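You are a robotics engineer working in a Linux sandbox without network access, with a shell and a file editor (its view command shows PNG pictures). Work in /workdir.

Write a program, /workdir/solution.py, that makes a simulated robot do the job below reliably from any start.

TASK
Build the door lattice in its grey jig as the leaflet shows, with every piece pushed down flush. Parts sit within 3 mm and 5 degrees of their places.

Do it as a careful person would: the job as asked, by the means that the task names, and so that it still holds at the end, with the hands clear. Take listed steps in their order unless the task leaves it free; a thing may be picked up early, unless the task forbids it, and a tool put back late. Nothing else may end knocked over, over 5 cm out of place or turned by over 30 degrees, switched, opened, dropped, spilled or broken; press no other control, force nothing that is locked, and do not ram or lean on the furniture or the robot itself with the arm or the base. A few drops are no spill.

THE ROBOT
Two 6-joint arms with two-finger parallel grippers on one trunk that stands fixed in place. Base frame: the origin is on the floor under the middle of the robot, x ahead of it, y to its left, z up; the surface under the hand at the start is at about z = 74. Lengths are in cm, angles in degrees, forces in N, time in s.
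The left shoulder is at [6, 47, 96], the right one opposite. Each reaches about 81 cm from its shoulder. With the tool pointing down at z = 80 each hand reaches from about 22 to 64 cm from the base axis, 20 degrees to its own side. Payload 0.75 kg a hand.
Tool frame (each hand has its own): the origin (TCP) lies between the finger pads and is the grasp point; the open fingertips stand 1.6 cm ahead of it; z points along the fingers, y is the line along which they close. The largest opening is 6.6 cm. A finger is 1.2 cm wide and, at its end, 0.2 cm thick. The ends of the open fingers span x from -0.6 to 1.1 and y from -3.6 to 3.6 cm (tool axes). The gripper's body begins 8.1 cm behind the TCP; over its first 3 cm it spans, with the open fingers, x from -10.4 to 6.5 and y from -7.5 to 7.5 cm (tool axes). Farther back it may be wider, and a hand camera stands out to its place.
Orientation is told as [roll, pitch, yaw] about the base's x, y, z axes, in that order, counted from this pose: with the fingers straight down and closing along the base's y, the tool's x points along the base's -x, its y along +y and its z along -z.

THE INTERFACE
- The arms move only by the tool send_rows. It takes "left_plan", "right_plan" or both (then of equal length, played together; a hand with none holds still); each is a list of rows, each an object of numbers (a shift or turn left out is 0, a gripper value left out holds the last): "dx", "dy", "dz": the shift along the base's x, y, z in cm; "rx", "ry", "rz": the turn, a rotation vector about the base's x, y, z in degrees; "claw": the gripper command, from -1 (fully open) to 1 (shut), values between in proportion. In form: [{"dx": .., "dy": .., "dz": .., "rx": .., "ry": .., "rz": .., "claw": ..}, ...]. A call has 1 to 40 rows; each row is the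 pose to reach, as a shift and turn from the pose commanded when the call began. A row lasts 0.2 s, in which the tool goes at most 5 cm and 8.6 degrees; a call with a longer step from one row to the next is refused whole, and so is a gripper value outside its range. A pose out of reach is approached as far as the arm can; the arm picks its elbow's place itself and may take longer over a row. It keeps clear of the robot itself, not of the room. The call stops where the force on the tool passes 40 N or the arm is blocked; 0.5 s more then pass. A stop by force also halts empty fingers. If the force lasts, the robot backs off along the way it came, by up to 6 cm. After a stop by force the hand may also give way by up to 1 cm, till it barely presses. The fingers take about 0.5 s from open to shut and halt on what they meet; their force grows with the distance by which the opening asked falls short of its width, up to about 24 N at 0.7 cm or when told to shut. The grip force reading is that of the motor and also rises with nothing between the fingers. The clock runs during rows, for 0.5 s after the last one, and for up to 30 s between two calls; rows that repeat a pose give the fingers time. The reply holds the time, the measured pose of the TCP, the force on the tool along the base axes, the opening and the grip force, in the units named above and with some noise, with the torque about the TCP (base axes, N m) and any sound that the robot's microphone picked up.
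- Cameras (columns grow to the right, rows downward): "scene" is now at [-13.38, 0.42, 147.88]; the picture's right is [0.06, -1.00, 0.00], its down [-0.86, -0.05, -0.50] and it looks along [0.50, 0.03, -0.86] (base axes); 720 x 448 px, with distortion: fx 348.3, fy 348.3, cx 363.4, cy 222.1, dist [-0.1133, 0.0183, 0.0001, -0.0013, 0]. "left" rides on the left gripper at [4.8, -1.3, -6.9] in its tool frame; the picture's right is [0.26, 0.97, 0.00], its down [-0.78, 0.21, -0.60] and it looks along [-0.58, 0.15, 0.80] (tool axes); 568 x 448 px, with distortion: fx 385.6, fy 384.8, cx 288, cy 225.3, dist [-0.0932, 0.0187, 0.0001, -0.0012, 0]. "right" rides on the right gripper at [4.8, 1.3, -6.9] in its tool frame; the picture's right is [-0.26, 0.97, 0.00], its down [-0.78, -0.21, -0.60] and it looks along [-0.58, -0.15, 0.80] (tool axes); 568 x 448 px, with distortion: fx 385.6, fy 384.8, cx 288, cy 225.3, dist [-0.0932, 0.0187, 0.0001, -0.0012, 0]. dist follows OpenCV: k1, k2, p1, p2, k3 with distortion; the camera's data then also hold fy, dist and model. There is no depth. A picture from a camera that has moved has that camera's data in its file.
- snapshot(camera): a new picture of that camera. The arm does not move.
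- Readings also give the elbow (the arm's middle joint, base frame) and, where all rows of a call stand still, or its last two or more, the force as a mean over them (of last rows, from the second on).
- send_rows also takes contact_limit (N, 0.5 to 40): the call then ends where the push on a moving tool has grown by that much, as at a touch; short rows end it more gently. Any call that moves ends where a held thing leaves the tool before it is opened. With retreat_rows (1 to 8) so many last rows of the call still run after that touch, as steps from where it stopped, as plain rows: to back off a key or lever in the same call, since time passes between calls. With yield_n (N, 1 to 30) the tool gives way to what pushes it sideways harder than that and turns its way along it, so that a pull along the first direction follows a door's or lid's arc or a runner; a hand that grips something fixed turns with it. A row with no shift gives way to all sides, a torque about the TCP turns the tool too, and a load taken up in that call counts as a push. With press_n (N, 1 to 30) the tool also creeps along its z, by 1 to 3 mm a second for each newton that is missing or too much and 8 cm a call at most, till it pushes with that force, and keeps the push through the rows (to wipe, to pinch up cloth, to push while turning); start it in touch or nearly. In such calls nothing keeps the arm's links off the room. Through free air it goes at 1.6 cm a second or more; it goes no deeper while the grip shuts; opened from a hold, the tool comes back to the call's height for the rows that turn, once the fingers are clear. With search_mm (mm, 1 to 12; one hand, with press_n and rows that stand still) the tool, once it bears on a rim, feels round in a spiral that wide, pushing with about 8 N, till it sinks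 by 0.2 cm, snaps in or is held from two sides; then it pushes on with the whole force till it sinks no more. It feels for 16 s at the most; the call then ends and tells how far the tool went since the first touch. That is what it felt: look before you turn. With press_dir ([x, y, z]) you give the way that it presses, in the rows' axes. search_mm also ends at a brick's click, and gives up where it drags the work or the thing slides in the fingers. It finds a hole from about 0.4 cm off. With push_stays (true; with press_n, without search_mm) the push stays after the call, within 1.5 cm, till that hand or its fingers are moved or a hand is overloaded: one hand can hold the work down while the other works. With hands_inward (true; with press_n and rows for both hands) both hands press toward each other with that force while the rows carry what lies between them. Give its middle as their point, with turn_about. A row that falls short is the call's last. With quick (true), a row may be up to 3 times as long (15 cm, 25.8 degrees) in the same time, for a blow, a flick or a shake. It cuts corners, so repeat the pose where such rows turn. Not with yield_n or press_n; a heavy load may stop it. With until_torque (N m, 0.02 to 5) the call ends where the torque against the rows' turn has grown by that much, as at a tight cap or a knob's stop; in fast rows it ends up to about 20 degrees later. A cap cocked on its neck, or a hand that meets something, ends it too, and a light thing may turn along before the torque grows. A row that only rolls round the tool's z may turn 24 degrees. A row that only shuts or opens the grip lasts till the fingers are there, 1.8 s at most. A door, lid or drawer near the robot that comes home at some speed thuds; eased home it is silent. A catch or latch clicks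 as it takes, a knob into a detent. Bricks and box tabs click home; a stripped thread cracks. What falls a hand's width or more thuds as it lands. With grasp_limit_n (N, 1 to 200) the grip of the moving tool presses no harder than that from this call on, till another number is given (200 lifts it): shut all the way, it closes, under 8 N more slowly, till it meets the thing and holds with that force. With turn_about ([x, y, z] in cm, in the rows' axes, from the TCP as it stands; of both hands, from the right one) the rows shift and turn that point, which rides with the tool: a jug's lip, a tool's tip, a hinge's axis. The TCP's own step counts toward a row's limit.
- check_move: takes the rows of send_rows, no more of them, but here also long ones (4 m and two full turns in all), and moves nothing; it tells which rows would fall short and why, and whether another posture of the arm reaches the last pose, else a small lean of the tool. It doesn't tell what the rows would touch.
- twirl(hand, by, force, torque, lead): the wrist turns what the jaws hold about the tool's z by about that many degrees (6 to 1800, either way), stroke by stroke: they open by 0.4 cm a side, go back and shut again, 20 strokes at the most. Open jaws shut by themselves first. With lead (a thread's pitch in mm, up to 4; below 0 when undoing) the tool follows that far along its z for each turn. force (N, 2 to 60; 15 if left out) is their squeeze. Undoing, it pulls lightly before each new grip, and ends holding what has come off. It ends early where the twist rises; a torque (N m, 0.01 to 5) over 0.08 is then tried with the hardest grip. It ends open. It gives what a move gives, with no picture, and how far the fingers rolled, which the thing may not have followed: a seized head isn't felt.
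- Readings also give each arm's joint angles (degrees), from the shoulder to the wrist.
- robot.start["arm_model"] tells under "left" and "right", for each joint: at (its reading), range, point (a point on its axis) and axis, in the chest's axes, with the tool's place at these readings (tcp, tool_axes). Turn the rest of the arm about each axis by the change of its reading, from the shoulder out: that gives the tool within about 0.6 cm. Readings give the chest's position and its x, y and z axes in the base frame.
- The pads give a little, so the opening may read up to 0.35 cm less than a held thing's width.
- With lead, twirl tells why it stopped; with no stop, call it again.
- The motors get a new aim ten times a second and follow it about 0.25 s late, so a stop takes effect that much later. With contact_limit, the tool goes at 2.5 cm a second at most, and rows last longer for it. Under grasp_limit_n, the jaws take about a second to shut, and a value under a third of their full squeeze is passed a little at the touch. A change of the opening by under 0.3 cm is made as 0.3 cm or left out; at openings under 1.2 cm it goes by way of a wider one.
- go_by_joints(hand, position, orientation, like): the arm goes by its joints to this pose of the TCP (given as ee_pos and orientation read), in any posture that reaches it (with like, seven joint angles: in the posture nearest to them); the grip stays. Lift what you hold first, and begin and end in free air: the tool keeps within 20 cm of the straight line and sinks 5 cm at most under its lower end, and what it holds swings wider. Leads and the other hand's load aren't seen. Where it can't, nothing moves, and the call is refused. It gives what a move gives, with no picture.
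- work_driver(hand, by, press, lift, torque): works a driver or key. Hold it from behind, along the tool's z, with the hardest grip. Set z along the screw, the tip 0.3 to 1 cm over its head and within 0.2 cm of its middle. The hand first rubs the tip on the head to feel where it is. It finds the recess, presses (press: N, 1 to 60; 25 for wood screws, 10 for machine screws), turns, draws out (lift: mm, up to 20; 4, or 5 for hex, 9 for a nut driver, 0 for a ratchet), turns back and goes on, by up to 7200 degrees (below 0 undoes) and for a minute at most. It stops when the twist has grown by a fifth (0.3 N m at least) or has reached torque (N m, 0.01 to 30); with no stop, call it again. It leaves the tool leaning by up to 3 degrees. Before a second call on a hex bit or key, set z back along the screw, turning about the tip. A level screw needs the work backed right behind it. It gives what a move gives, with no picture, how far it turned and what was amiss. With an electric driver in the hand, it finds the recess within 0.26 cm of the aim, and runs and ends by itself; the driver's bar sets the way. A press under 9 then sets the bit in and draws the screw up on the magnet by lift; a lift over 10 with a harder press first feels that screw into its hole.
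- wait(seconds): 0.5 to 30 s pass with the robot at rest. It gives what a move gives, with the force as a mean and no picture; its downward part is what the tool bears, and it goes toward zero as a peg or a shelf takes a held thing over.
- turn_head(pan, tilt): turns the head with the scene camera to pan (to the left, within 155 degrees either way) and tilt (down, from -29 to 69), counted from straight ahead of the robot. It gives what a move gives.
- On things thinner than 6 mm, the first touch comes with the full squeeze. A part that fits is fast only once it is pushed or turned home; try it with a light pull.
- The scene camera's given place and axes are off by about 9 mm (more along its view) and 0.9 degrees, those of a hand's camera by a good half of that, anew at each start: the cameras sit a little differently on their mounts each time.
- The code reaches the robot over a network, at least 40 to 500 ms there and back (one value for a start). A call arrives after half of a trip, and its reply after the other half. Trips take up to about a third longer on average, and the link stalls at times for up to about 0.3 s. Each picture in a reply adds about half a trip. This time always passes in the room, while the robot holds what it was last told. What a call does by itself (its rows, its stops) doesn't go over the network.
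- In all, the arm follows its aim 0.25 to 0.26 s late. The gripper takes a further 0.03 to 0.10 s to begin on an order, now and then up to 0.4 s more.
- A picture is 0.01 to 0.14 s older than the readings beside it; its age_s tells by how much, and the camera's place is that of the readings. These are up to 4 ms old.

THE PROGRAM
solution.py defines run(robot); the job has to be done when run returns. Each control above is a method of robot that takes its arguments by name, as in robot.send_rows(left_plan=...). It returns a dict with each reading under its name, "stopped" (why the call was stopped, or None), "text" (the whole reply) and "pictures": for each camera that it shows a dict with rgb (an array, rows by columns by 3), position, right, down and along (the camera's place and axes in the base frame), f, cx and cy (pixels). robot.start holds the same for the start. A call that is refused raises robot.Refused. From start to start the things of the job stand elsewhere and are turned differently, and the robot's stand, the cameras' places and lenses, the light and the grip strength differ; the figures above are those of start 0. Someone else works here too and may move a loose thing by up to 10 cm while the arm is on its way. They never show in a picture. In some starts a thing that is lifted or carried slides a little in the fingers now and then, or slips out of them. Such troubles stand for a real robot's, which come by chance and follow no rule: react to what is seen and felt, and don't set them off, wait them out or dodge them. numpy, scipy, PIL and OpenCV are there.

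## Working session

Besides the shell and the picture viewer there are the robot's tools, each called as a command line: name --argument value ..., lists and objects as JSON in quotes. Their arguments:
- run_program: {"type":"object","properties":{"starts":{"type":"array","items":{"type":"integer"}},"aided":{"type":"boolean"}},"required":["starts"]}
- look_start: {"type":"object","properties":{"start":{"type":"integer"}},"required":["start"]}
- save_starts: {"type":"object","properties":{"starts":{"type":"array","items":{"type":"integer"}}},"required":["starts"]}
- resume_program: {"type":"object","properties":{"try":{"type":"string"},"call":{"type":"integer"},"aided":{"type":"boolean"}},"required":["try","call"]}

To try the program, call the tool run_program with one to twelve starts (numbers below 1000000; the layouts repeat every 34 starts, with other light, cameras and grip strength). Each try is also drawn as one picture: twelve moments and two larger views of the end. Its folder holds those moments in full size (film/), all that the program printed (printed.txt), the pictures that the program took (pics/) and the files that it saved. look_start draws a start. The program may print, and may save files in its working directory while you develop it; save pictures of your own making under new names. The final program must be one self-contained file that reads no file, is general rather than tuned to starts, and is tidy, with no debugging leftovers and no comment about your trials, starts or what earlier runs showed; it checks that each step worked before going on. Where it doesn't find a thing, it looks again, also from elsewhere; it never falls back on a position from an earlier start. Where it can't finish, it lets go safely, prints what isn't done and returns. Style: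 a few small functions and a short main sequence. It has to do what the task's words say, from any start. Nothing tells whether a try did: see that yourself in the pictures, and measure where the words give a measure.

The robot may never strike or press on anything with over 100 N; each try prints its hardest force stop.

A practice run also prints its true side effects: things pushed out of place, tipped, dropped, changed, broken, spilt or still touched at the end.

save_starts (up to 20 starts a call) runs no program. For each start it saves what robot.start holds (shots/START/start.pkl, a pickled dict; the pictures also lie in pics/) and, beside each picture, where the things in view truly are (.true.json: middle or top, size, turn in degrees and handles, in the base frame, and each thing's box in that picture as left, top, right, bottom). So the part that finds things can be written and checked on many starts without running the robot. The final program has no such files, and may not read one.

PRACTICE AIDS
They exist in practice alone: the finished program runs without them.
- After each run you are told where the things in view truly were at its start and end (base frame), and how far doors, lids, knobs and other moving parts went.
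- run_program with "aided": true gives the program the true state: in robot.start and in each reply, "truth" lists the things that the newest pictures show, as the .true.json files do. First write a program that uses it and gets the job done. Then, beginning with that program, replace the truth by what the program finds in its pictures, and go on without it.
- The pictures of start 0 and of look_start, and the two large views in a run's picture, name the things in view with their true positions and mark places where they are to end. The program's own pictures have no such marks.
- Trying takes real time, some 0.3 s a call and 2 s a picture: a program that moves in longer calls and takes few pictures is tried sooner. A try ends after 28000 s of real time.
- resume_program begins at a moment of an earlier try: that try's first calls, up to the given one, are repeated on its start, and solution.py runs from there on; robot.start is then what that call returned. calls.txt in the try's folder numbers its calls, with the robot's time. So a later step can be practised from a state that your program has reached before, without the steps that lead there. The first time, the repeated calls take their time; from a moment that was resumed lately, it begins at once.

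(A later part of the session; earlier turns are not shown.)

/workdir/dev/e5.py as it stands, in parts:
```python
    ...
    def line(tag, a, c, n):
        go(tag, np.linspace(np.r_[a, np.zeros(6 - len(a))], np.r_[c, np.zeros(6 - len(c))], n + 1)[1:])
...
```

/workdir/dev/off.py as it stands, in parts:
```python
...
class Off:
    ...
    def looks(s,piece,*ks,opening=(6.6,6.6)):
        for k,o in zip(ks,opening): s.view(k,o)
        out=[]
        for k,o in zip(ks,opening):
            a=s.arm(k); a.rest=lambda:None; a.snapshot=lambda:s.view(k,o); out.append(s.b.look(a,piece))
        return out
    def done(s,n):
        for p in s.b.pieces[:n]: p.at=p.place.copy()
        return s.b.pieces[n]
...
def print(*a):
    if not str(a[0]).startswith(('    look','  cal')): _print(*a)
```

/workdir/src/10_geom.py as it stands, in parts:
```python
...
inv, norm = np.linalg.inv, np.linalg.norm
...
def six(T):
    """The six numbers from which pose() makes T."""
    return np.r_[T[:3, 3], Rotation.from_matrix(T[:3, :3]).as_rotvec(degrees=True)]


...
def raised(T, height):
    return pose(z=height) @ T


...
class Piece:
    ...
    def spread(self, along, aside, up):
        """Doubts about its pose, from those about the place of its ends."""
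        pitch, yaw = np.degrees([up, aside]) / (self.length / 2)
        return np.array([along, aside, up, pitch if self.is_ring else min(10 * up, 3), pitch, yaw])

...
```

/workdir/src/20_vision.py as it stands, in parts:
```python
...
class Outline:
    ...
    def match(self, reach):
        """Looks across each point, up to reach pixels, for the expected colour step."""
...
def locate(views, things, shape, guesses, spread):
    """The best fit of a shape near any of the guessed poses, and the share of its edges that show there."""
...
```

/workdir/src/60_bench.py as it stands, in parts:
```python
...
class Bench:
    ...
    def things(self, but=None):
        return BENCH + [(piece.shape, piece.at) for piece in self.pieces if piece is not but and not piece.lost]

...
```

View /workdir/tmp/s2.png

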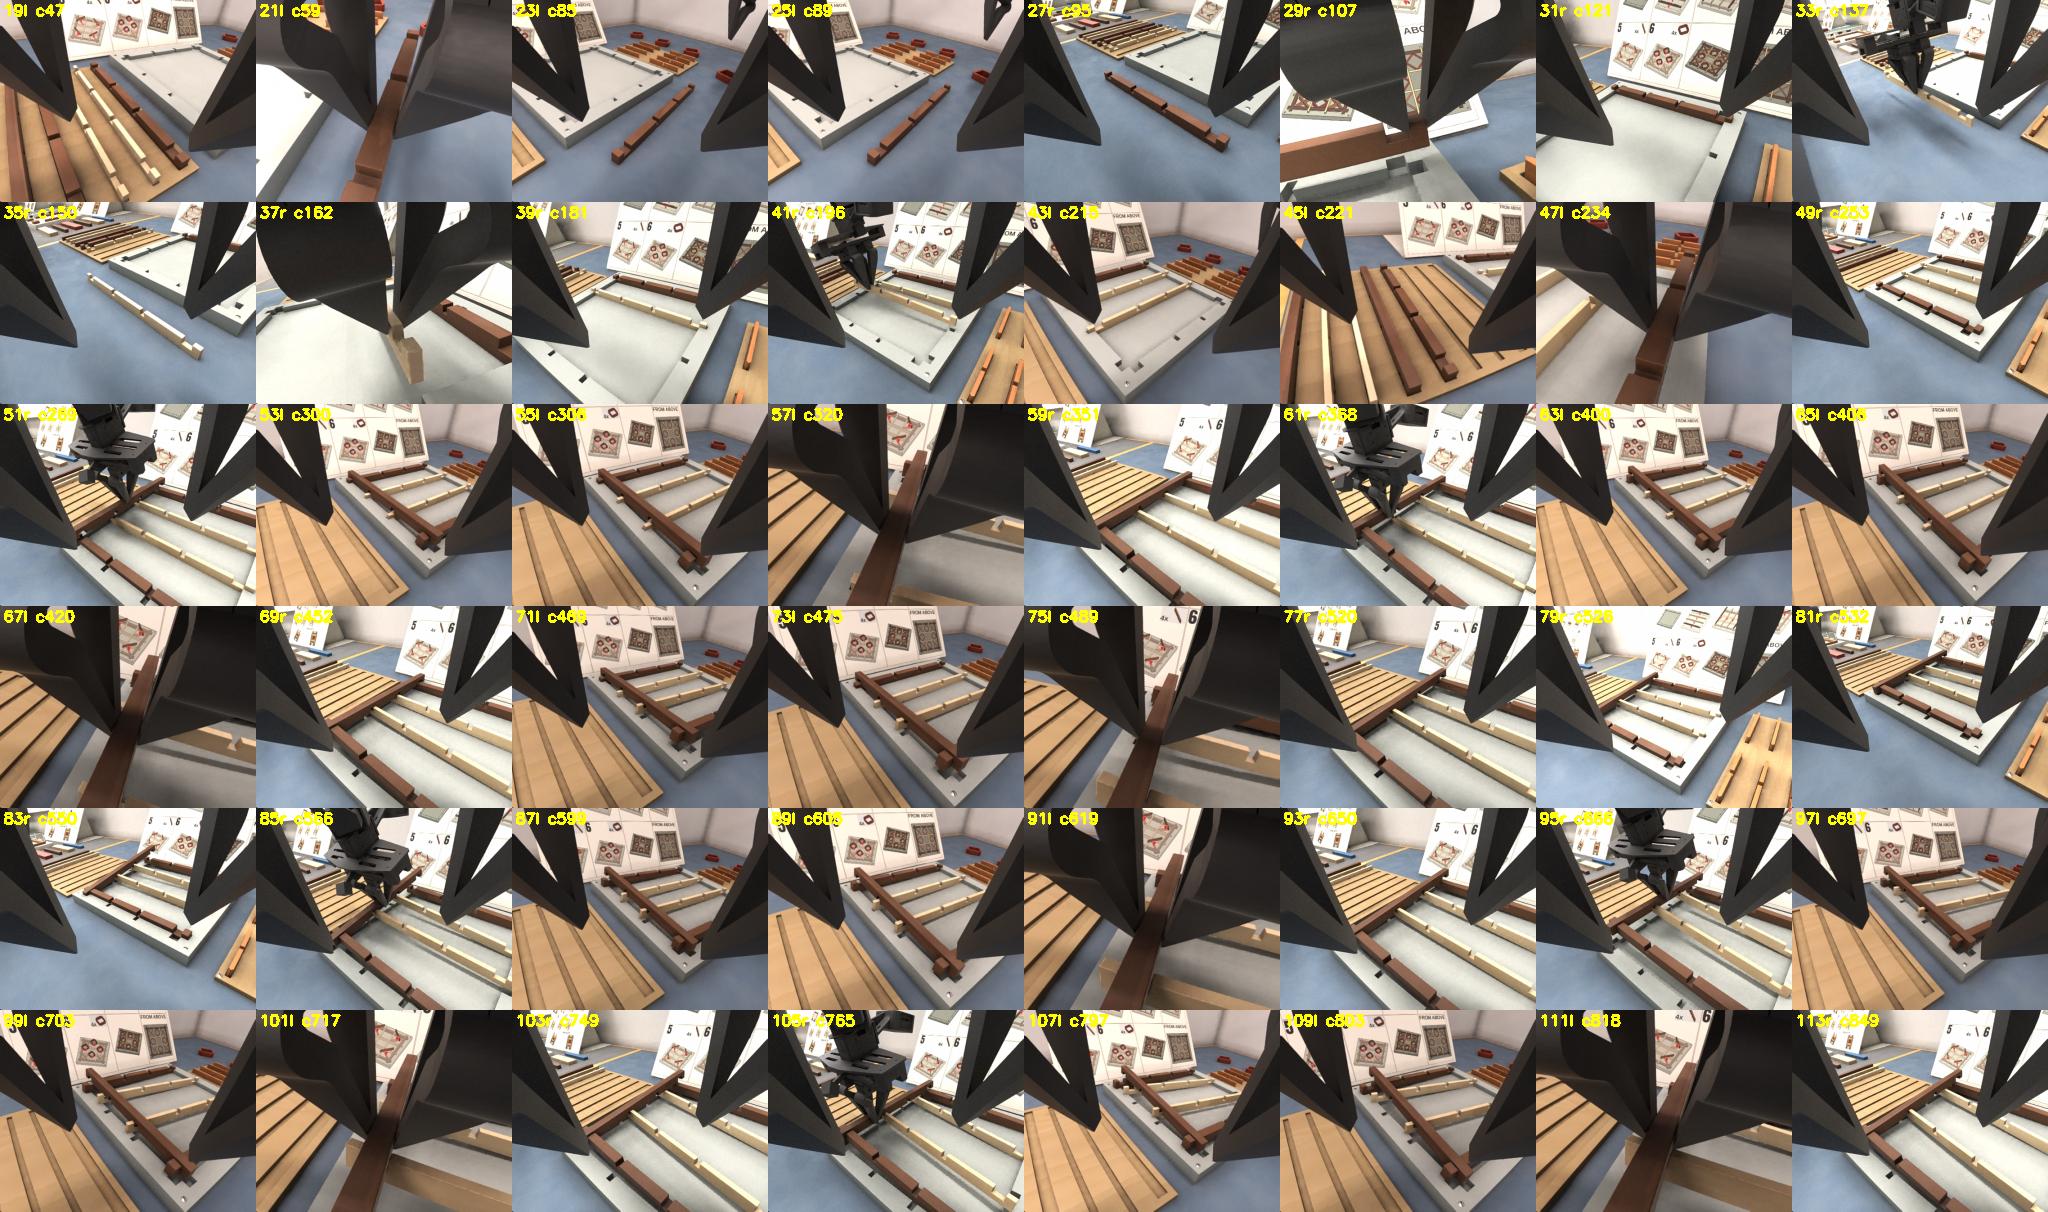

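View /workdir/tmp/s.png

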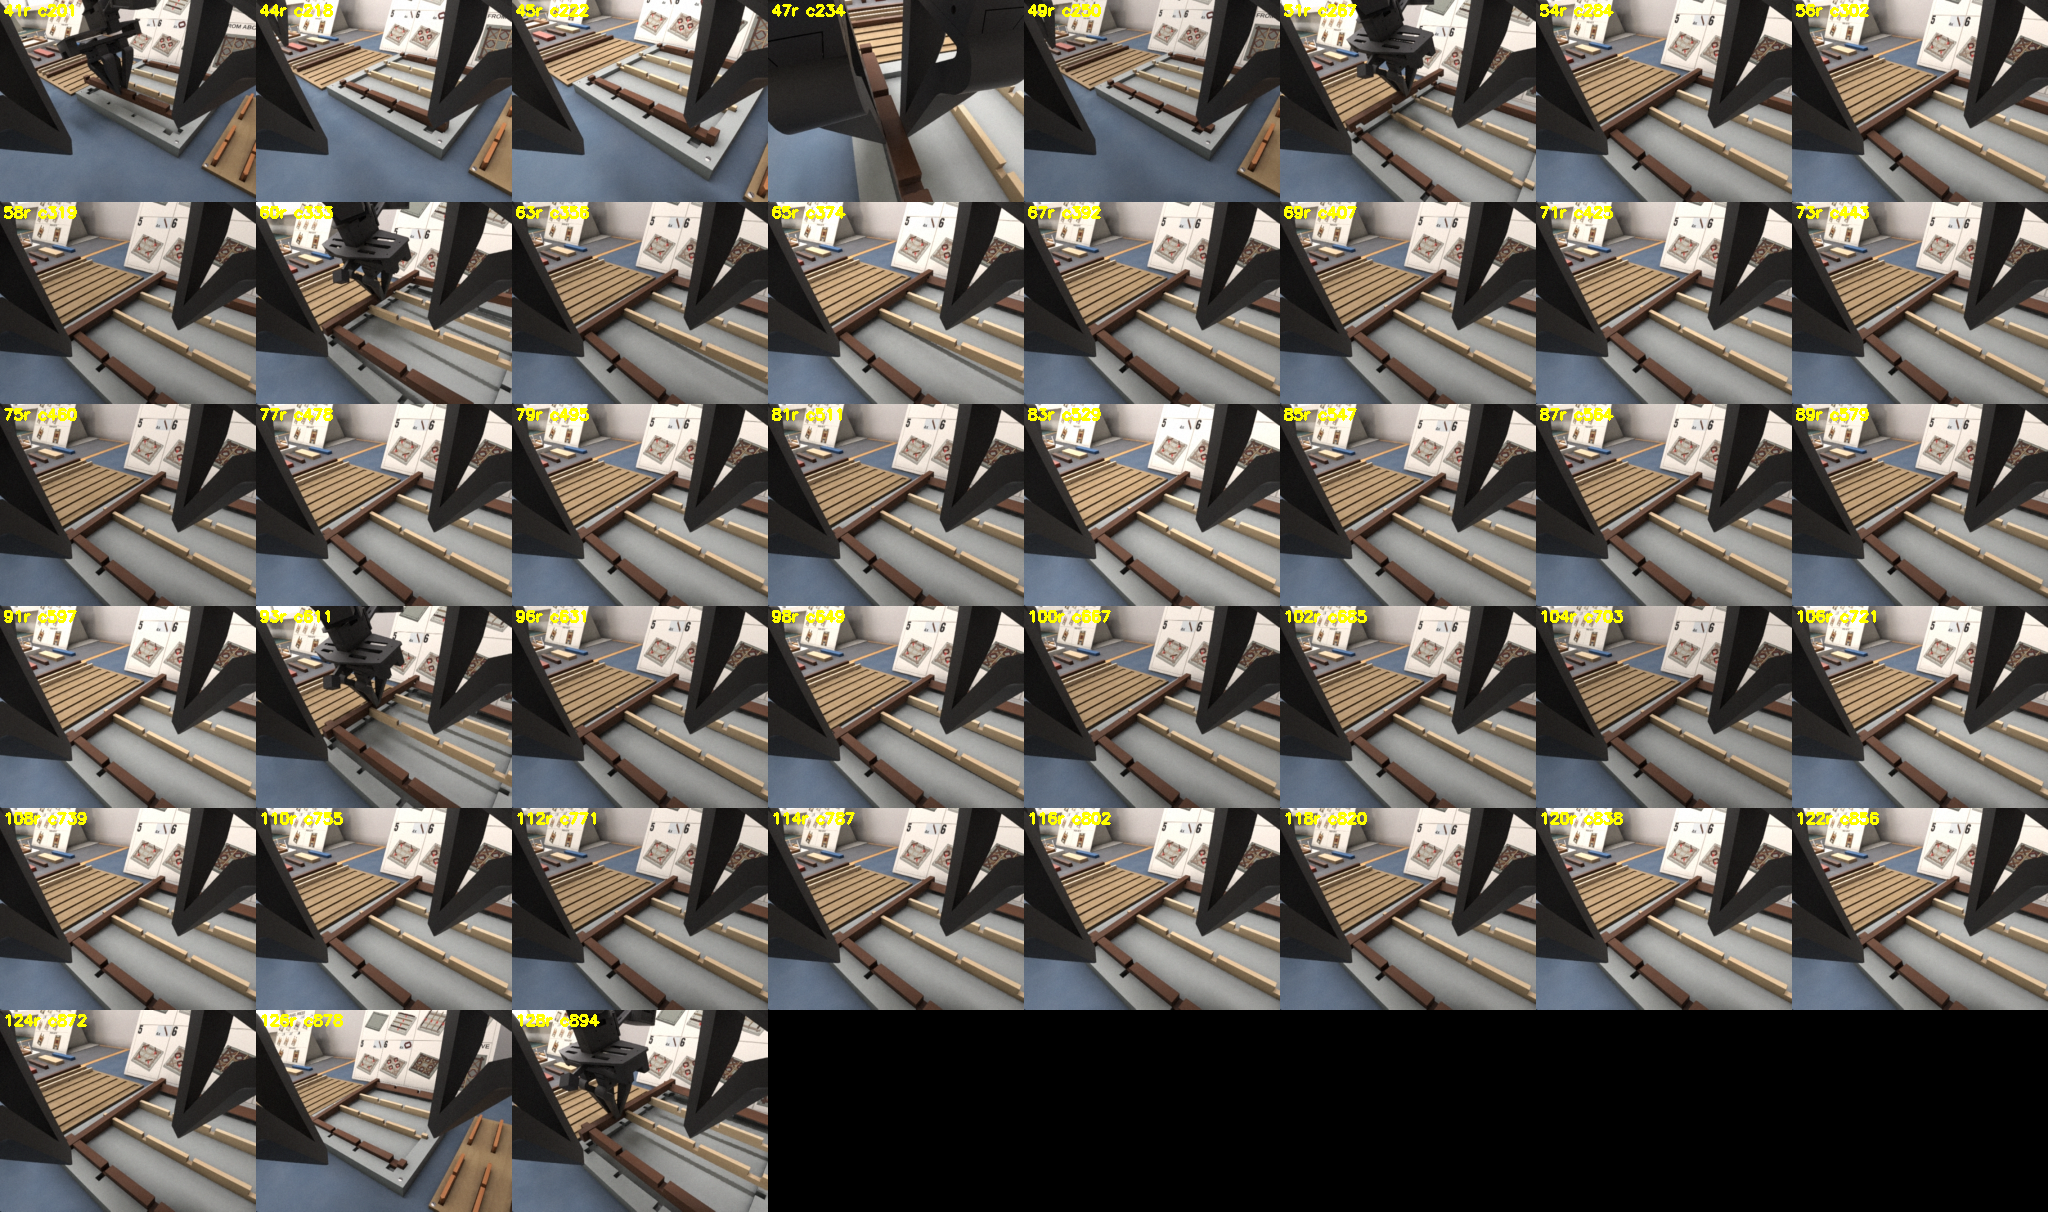

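```bash
cd /workdir && cat > dev/k7.py <<'EOF'
# bar 5 in all logged runs: lower bars' y and roll, then go heights, pushes
import re,glob,sys,numpy as np
from scipy.spatial.transform import Rotation as R
def P(s):
    v=np.array(s.split(),float); M=R.from_rotvec(v[3:],degrees=True).as_matrix(); return v[:3],M
for f in sorted(glob.glob('/workdir/runs/0*/dbg.txt')):
    if int(f.split('/')[-2][:3])<int(sys.argv[1]): continue
    L=open(f).read().split('\n'); low={}; out=[]; on=False
    for l in L:
        b=re.findall(r'\[([^\]]*)\]',l); m=re.match(r'    measure bar ([1-4]) ',l)
        if m and not on: p,M=P(b[1]); low[m[1]]=f'{p[1]:+.2f}/{np.degrees(M[0,2]):+.0f}'
        if re.match(r'bar 5 (left|right)',l): on=True; out.append('|'); go=0
        if not on: continue
        if l.startswith(('POINT bar 5 done','GAVE','bar 6')): break
        if l.startswith('      go'): go+=1; h=l.split()[-1]
        if l.startswith('   push'): out.append('P')
        if l.startswith('    measure bar 5'):
            p,M=P(b[1])
            if abs(p[1]-10.2)<1 and (out[-1]=='P' or go): out.append((f'g{go}:' if go else '')+f'{p[2]+.1:.2f}'); go=0
    if out: print(f.split('/')[-2].replace('start',''),*low.values(),' '.join(o for o in out if o!='P')[:150])
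EOF
python3 dev/k7.py 24
```

```text
033_0 | g14:1.23 0.58 | g4:0.84 | g4:0.60 | g4:0.74 | g2:0.55 | g4:0.56 | g4:0.54 | g4:0.55 | g9:0.60 0.75 | g4:0.55 | g4:0.58 | g4:0.53 | g4:0.53 | g9:0.51
034_0 | g15:1.29 1.22 1.67 | g10:1.16 1.05 1.21 1.36 0.51 0.32 0.19 0.12
035_1 | g15:1.29 0.94 0.85 0.81 0.78 0.70 0.71 0.70 0.70 0.70 0.70 0.70 0.70 0.70 0.70 0.69 | g8:0.95 | g4:0.93 | g12:1.07 1.05 | g6:1.11 0.83 0.75 0.63 0.6
036_7 | g14:1.06 0.78 0.97 0.74 0.68 0.40 0.27 0.07
037_10 -0.06/+1 +0.01/-1 +0.01/+0 -0.06/+2 | g16:0.96 0.81 1.15 | g6:0.79 0.46 0.63 0.45 0.27 0.17 0.12 0.09
037_11 -0.01/+1 -0.00/+0 +0.02/+1 +0.04/+2 | g18:1.13 0.72 1.02 0.72 0.14
037_12 +0.05/+1 -0.04/-4 -0.02/-4 -0.05/+2 | g7:0.88 0.38 0.53 0.39 0.05
037_13 -0.04/+1 +0.02/-1 +0.05/+0 -0.05/+2 | g19:0.92 0.77 0.94 0.74 0.26 0.13
037_14 +0.04/-1 -0.00/-1 +0.05/+0 -0.03/+2 | g12:0.91 0.50 0.67 0.40 0.03
037_15 +0.01/+1 +0.02/-0 -0.00/-1 -0.05/+2 | g18:1.10 0.56 0.41 0.64 0.06
037_8 +0.03/+1 +0.01/+0 -0.04/+1 -0.03/+2 | g18:1.21 0.68 0.88 0.77 0.11
037_9 +0.04/-1 -0.06/-2 -0.02/-1 -0.02/+2 | g18:1.17 0.68 0.94 0.73 0.13
041_36 +0.05/+1 +0.04/+0 +0.03/-0 +0.02/+2 | g19:1.05 0.76 0.74 0.84 0.13
041_38 +0.04/+1 -0.02/-1 +0.02/-1 -0.02/+2 | g18:1.22 0.74 0.76 0.75 0.41 0.25 0.17 0.13 0.09
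041_40 +0.03/+1 +0.05/-1 +0.02/-0 -0.04/+2 | g19:1.28 0.72 1.02 0.72 0.14
041_41 +0.04/+1 -0.05/-0 +0.03/-0 -0.05/+2 | g19:1.19 0.87 1.17 0.81 0.52 0.16 0.01
041_50 +0.04/+1 +0.02/-0 -0.06/+0 -0.04/+2 | g20:1.21 0.88 1.12 0.81 0.75 0.74 0.68 0.47 0.42 0.55 0.41 0.09
041_51 +0.05/+1 +0.04/-1 -0.01/+0 -0.01/+2 | g19:1.12 0.73 0.74 0.78 0.18 0.14 0.09
041_52 +0.04/+1 +0.03/-1 +0.05/+0 -0.04/+1 | g19:1.28 1.12 | g18:1.10 1.01 1.31 | g19:0.95 0.09
041_53 +0.04/-1 +0.03/+0 +0.02/+1 -0.06/+2 | g4:0.86 0.66 0.67 0.64 0.42 0.38 0.38 0.38 0.37 0.45 0.36 0.15 0.08
```

```bash
cd /workdir && cat > dev/t8.py <<'EOF'
exec(open('/workdir/dev/off.py').read())
for run,pairs in (('044_start77',[(48,49),(53,54),(58,59),(63,64),(68,69),(71,72)]),('044_start75',[(48,49),(53,54),(55,56),(57,58),(62,63)])):
    o=Off(run); b=o.b; p=o.done(4)
    for ks in pairs:
        if ks[0]>50: p.at=raised(p.place,1.1)
        vs=o.looks(p,*ks); line=[]
        for q in b.pieces[4::-1] if ks[0]>50 else b.pieces[3::-1]:
            at,s=locate(vs,b.things(q),q.shape,[raised(q.place,h) for h in (0,.5,1.1)],q.spread(.2,.1,.3)); q.at=at; d=six(inv(q.place)@at)
            line.append(f'{q.name[-1]}: {s:.2f} al{d[0]:+.2f} sd{d[1]:+.2f} z{d[2]:+.2f} r{d[3]:+.0f} p{d[4]:+.1f} y{d[5]:+.1f}')
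        print(run[-2:],ks[0],' | '.join(line[::-1]))
EOF
python3 dev/t8.py
```

```text
77 48 1: 0.98 al+0.03 sd-0.04 z+0.06 r-3 p+0.1 y-0.2 | 2: 0.98 al+0.04 sd+0.00 z-0.03 r-1 p+0.0 y+0.0 | 3: 0.97 al-0.06 sd+0.01 z-0.01 r-1 p+0.0 y-0.0 | 4: 0.98 al-0.05 sd+0.07 z+0.00 r+2 p-0.0 y+0.1
77 53 1: 0.99 al-0.01 sd-0.02 z+0.02 r-1 p-0.2 y+0.1 | 2: 0.97 al-0.04 sd-0.03 z+0.03 r-3 p-0.0 y+0.0 | 3: 0.98 al-0.05 sd+0.02 z+0.02 r-2 p+0.0 y-0.0 | 4: 0.70 al-0.00 sd-0.07 z+0.45 r+1 p-2.1 y-0.8 | 5: 0.84 al+0.31 sd-0.04 z+1.31 r+1 p+1.9 y+0.0
77 58 1: 0.99 al-0.01 sd+0.01 z+0.10 r+1 p-0.4 y+0.3 | 2: 0.85 al-0.03 sd+0.03 z+0.02 r-4 p-0.1 y-0.0 | 3: 0.89 al-0.03 sd+0.01 z+0.02 r-3 p-0.0 y-0.0 | 4: 0.74 al-0.01 sd-0.06 z+0.46 r+4 p-2.2 y-0.9 | 5: 0.87 al+0.31 sd-0.04 z+1.28 r+2 p+1.8 y+0.1
77 63 1: 0.62 al-0.07 sd+0.10 z+0.08 r+5 p+0.2 y+0.1 | 2: 0.79 al-0.04 sd+0.07 z+0.13 r+1 p-1.0 y+0.3 | 3: 0.97 al-0.02 sd+0.00 z+0.00 r-2 p+0.0 y-0.2 | 4: 0.90 al+0.00 sd-0.03 z+0.44 r+4 p-2.2 y-0.4 | 5: 0.89 al+0.19 sd-0.08 z+1.55 r+1 p-2.2 y-0.1
77 68 1: 0.98 al-0.02 sd+0.03 z+0.01 r-1 p-0.2 y+0.0 | 2: 0.88 al-0.04 sd+0.03 z+0.09 r+8 p-0.5 y+0.2 | 3: 0.61 al-0.04 sd-0.25 z+0.47 r+11 p-2.8 y-0.3 | 4: 0.63 al-0.06 sd-0.19 z+0.94 r+5 p-4.0 y-1.2 | 5: 0.89 al+0.41 sd-0.09 z+1.57 r+1 p+2.3 y+0.1
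77 71 1: 0.98 al-0.05 sd+0.01 z-0.02 r+0 p-0.1 y+0.1 | 2: 0.88 al-0.00 sd+0.02 z+0.09 r+9 p-0.3 y+0.0 | 3: 0.61 al+0.06 sd-0.24 z+0.47 r+11 p-2.7 y-0.3 | 4: 0.64 al+0.14 sd-0.20 z+0.92 r+5 p-4.1 y-1.1 | 5: 0.92 al+0.46 sd-0.00 z+1.56 r+1 p+2.3 y-0.5
75 48 1: 0.97 al+0.03 sd-0.02 z-0.03 r+0 p+0.1 y+0.0 | 2: 0.99 al+0.03 sd-0.03 z+0.03 r-4 p+0.0 y-0.1 | 3: 1.00 al+0.03 sd-0.01 z-0.01 r-1 p-0.0 y-0.1 | 4: 0.98 al-0.00 sd+0.02 z-0.01 r+2 p+0.1 y-0.1
75 53 1: 0.98 al+0.02 sd+0.01 z+0.03 r-2 p+0.1 y+0.2 | 2: 0.99 al-0.05 sd-0.03 z+0.02 r-3 p-0.0 y+0.1 | 3: 0.98 al+0.04 sd-0.00 z-0.02 r+1 p-0.1 y-0.1 | 4: 0.96 al+0.06 sd+0.04 z+0.01 r+3 p+0.0 y+0.0 | 5: 0.89 al-0.09 sd+0.10 z+0.85 r+0 p-0.2 y+0.4
75 55 1: 0.97 al-0.00 sd+0.06 z-0.00 r-0 p+0.0 y+0.0 | 2: 0.98 al-0.05 sd-0.03 z+0.02 r-3 p+0.1 y+0.0 | 3: 1.00 al+0.04 sd-0.01 z+0.01 r-1 p+0.0 y-0.2 | 4: 0.95 al+0.06 sd+0.06 z+0.01 r+3 p+0.0 y+0.0 | 5: 0.91 al-0.08 sd+0.04 z+0.83 r+3 p-0.1 y+0.5
75 57 1: 0.98 al+0.01 sd-0.02 z+0.04 r-3 p-0.1 y+0.1 | 2: 0.99 al-0.03 sd-0.01 z+0.03 r-4 p-0.1 y+0.0 | 3: 0.98 al+0.06 sd-0.02 z+0.01 r-2 p+0.1 y-0.1 | 4: 0.96 al+0.05 sd+0.05 z+0.03 r+1 p+0.1 y+0.1 | 5: 0.92 al-0.04 sd+0.01 z+0.78 r+11 p+0.1 y+0.1
75 62 1: 0.50 al+0.08 sd+0.06 z+0.04 r-0 p+0.1 y-0.0 | 2: 0.99 al-0.03 sd-0.02 z+0.02 r-3 p-0.0 y+0.1 | 3: 0.74 al+0.02 sd-0.16 z+0.85 r-4 p+3.7 y+0.9 | 4: 0.96 al+0.06 sd+0.07 z+0.02 r+3 p+0.1 y-0.0 | 5: 0.88 al-0.12 sd+0.07 z+1.06 r+2 p-1.5 y-0.0
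```

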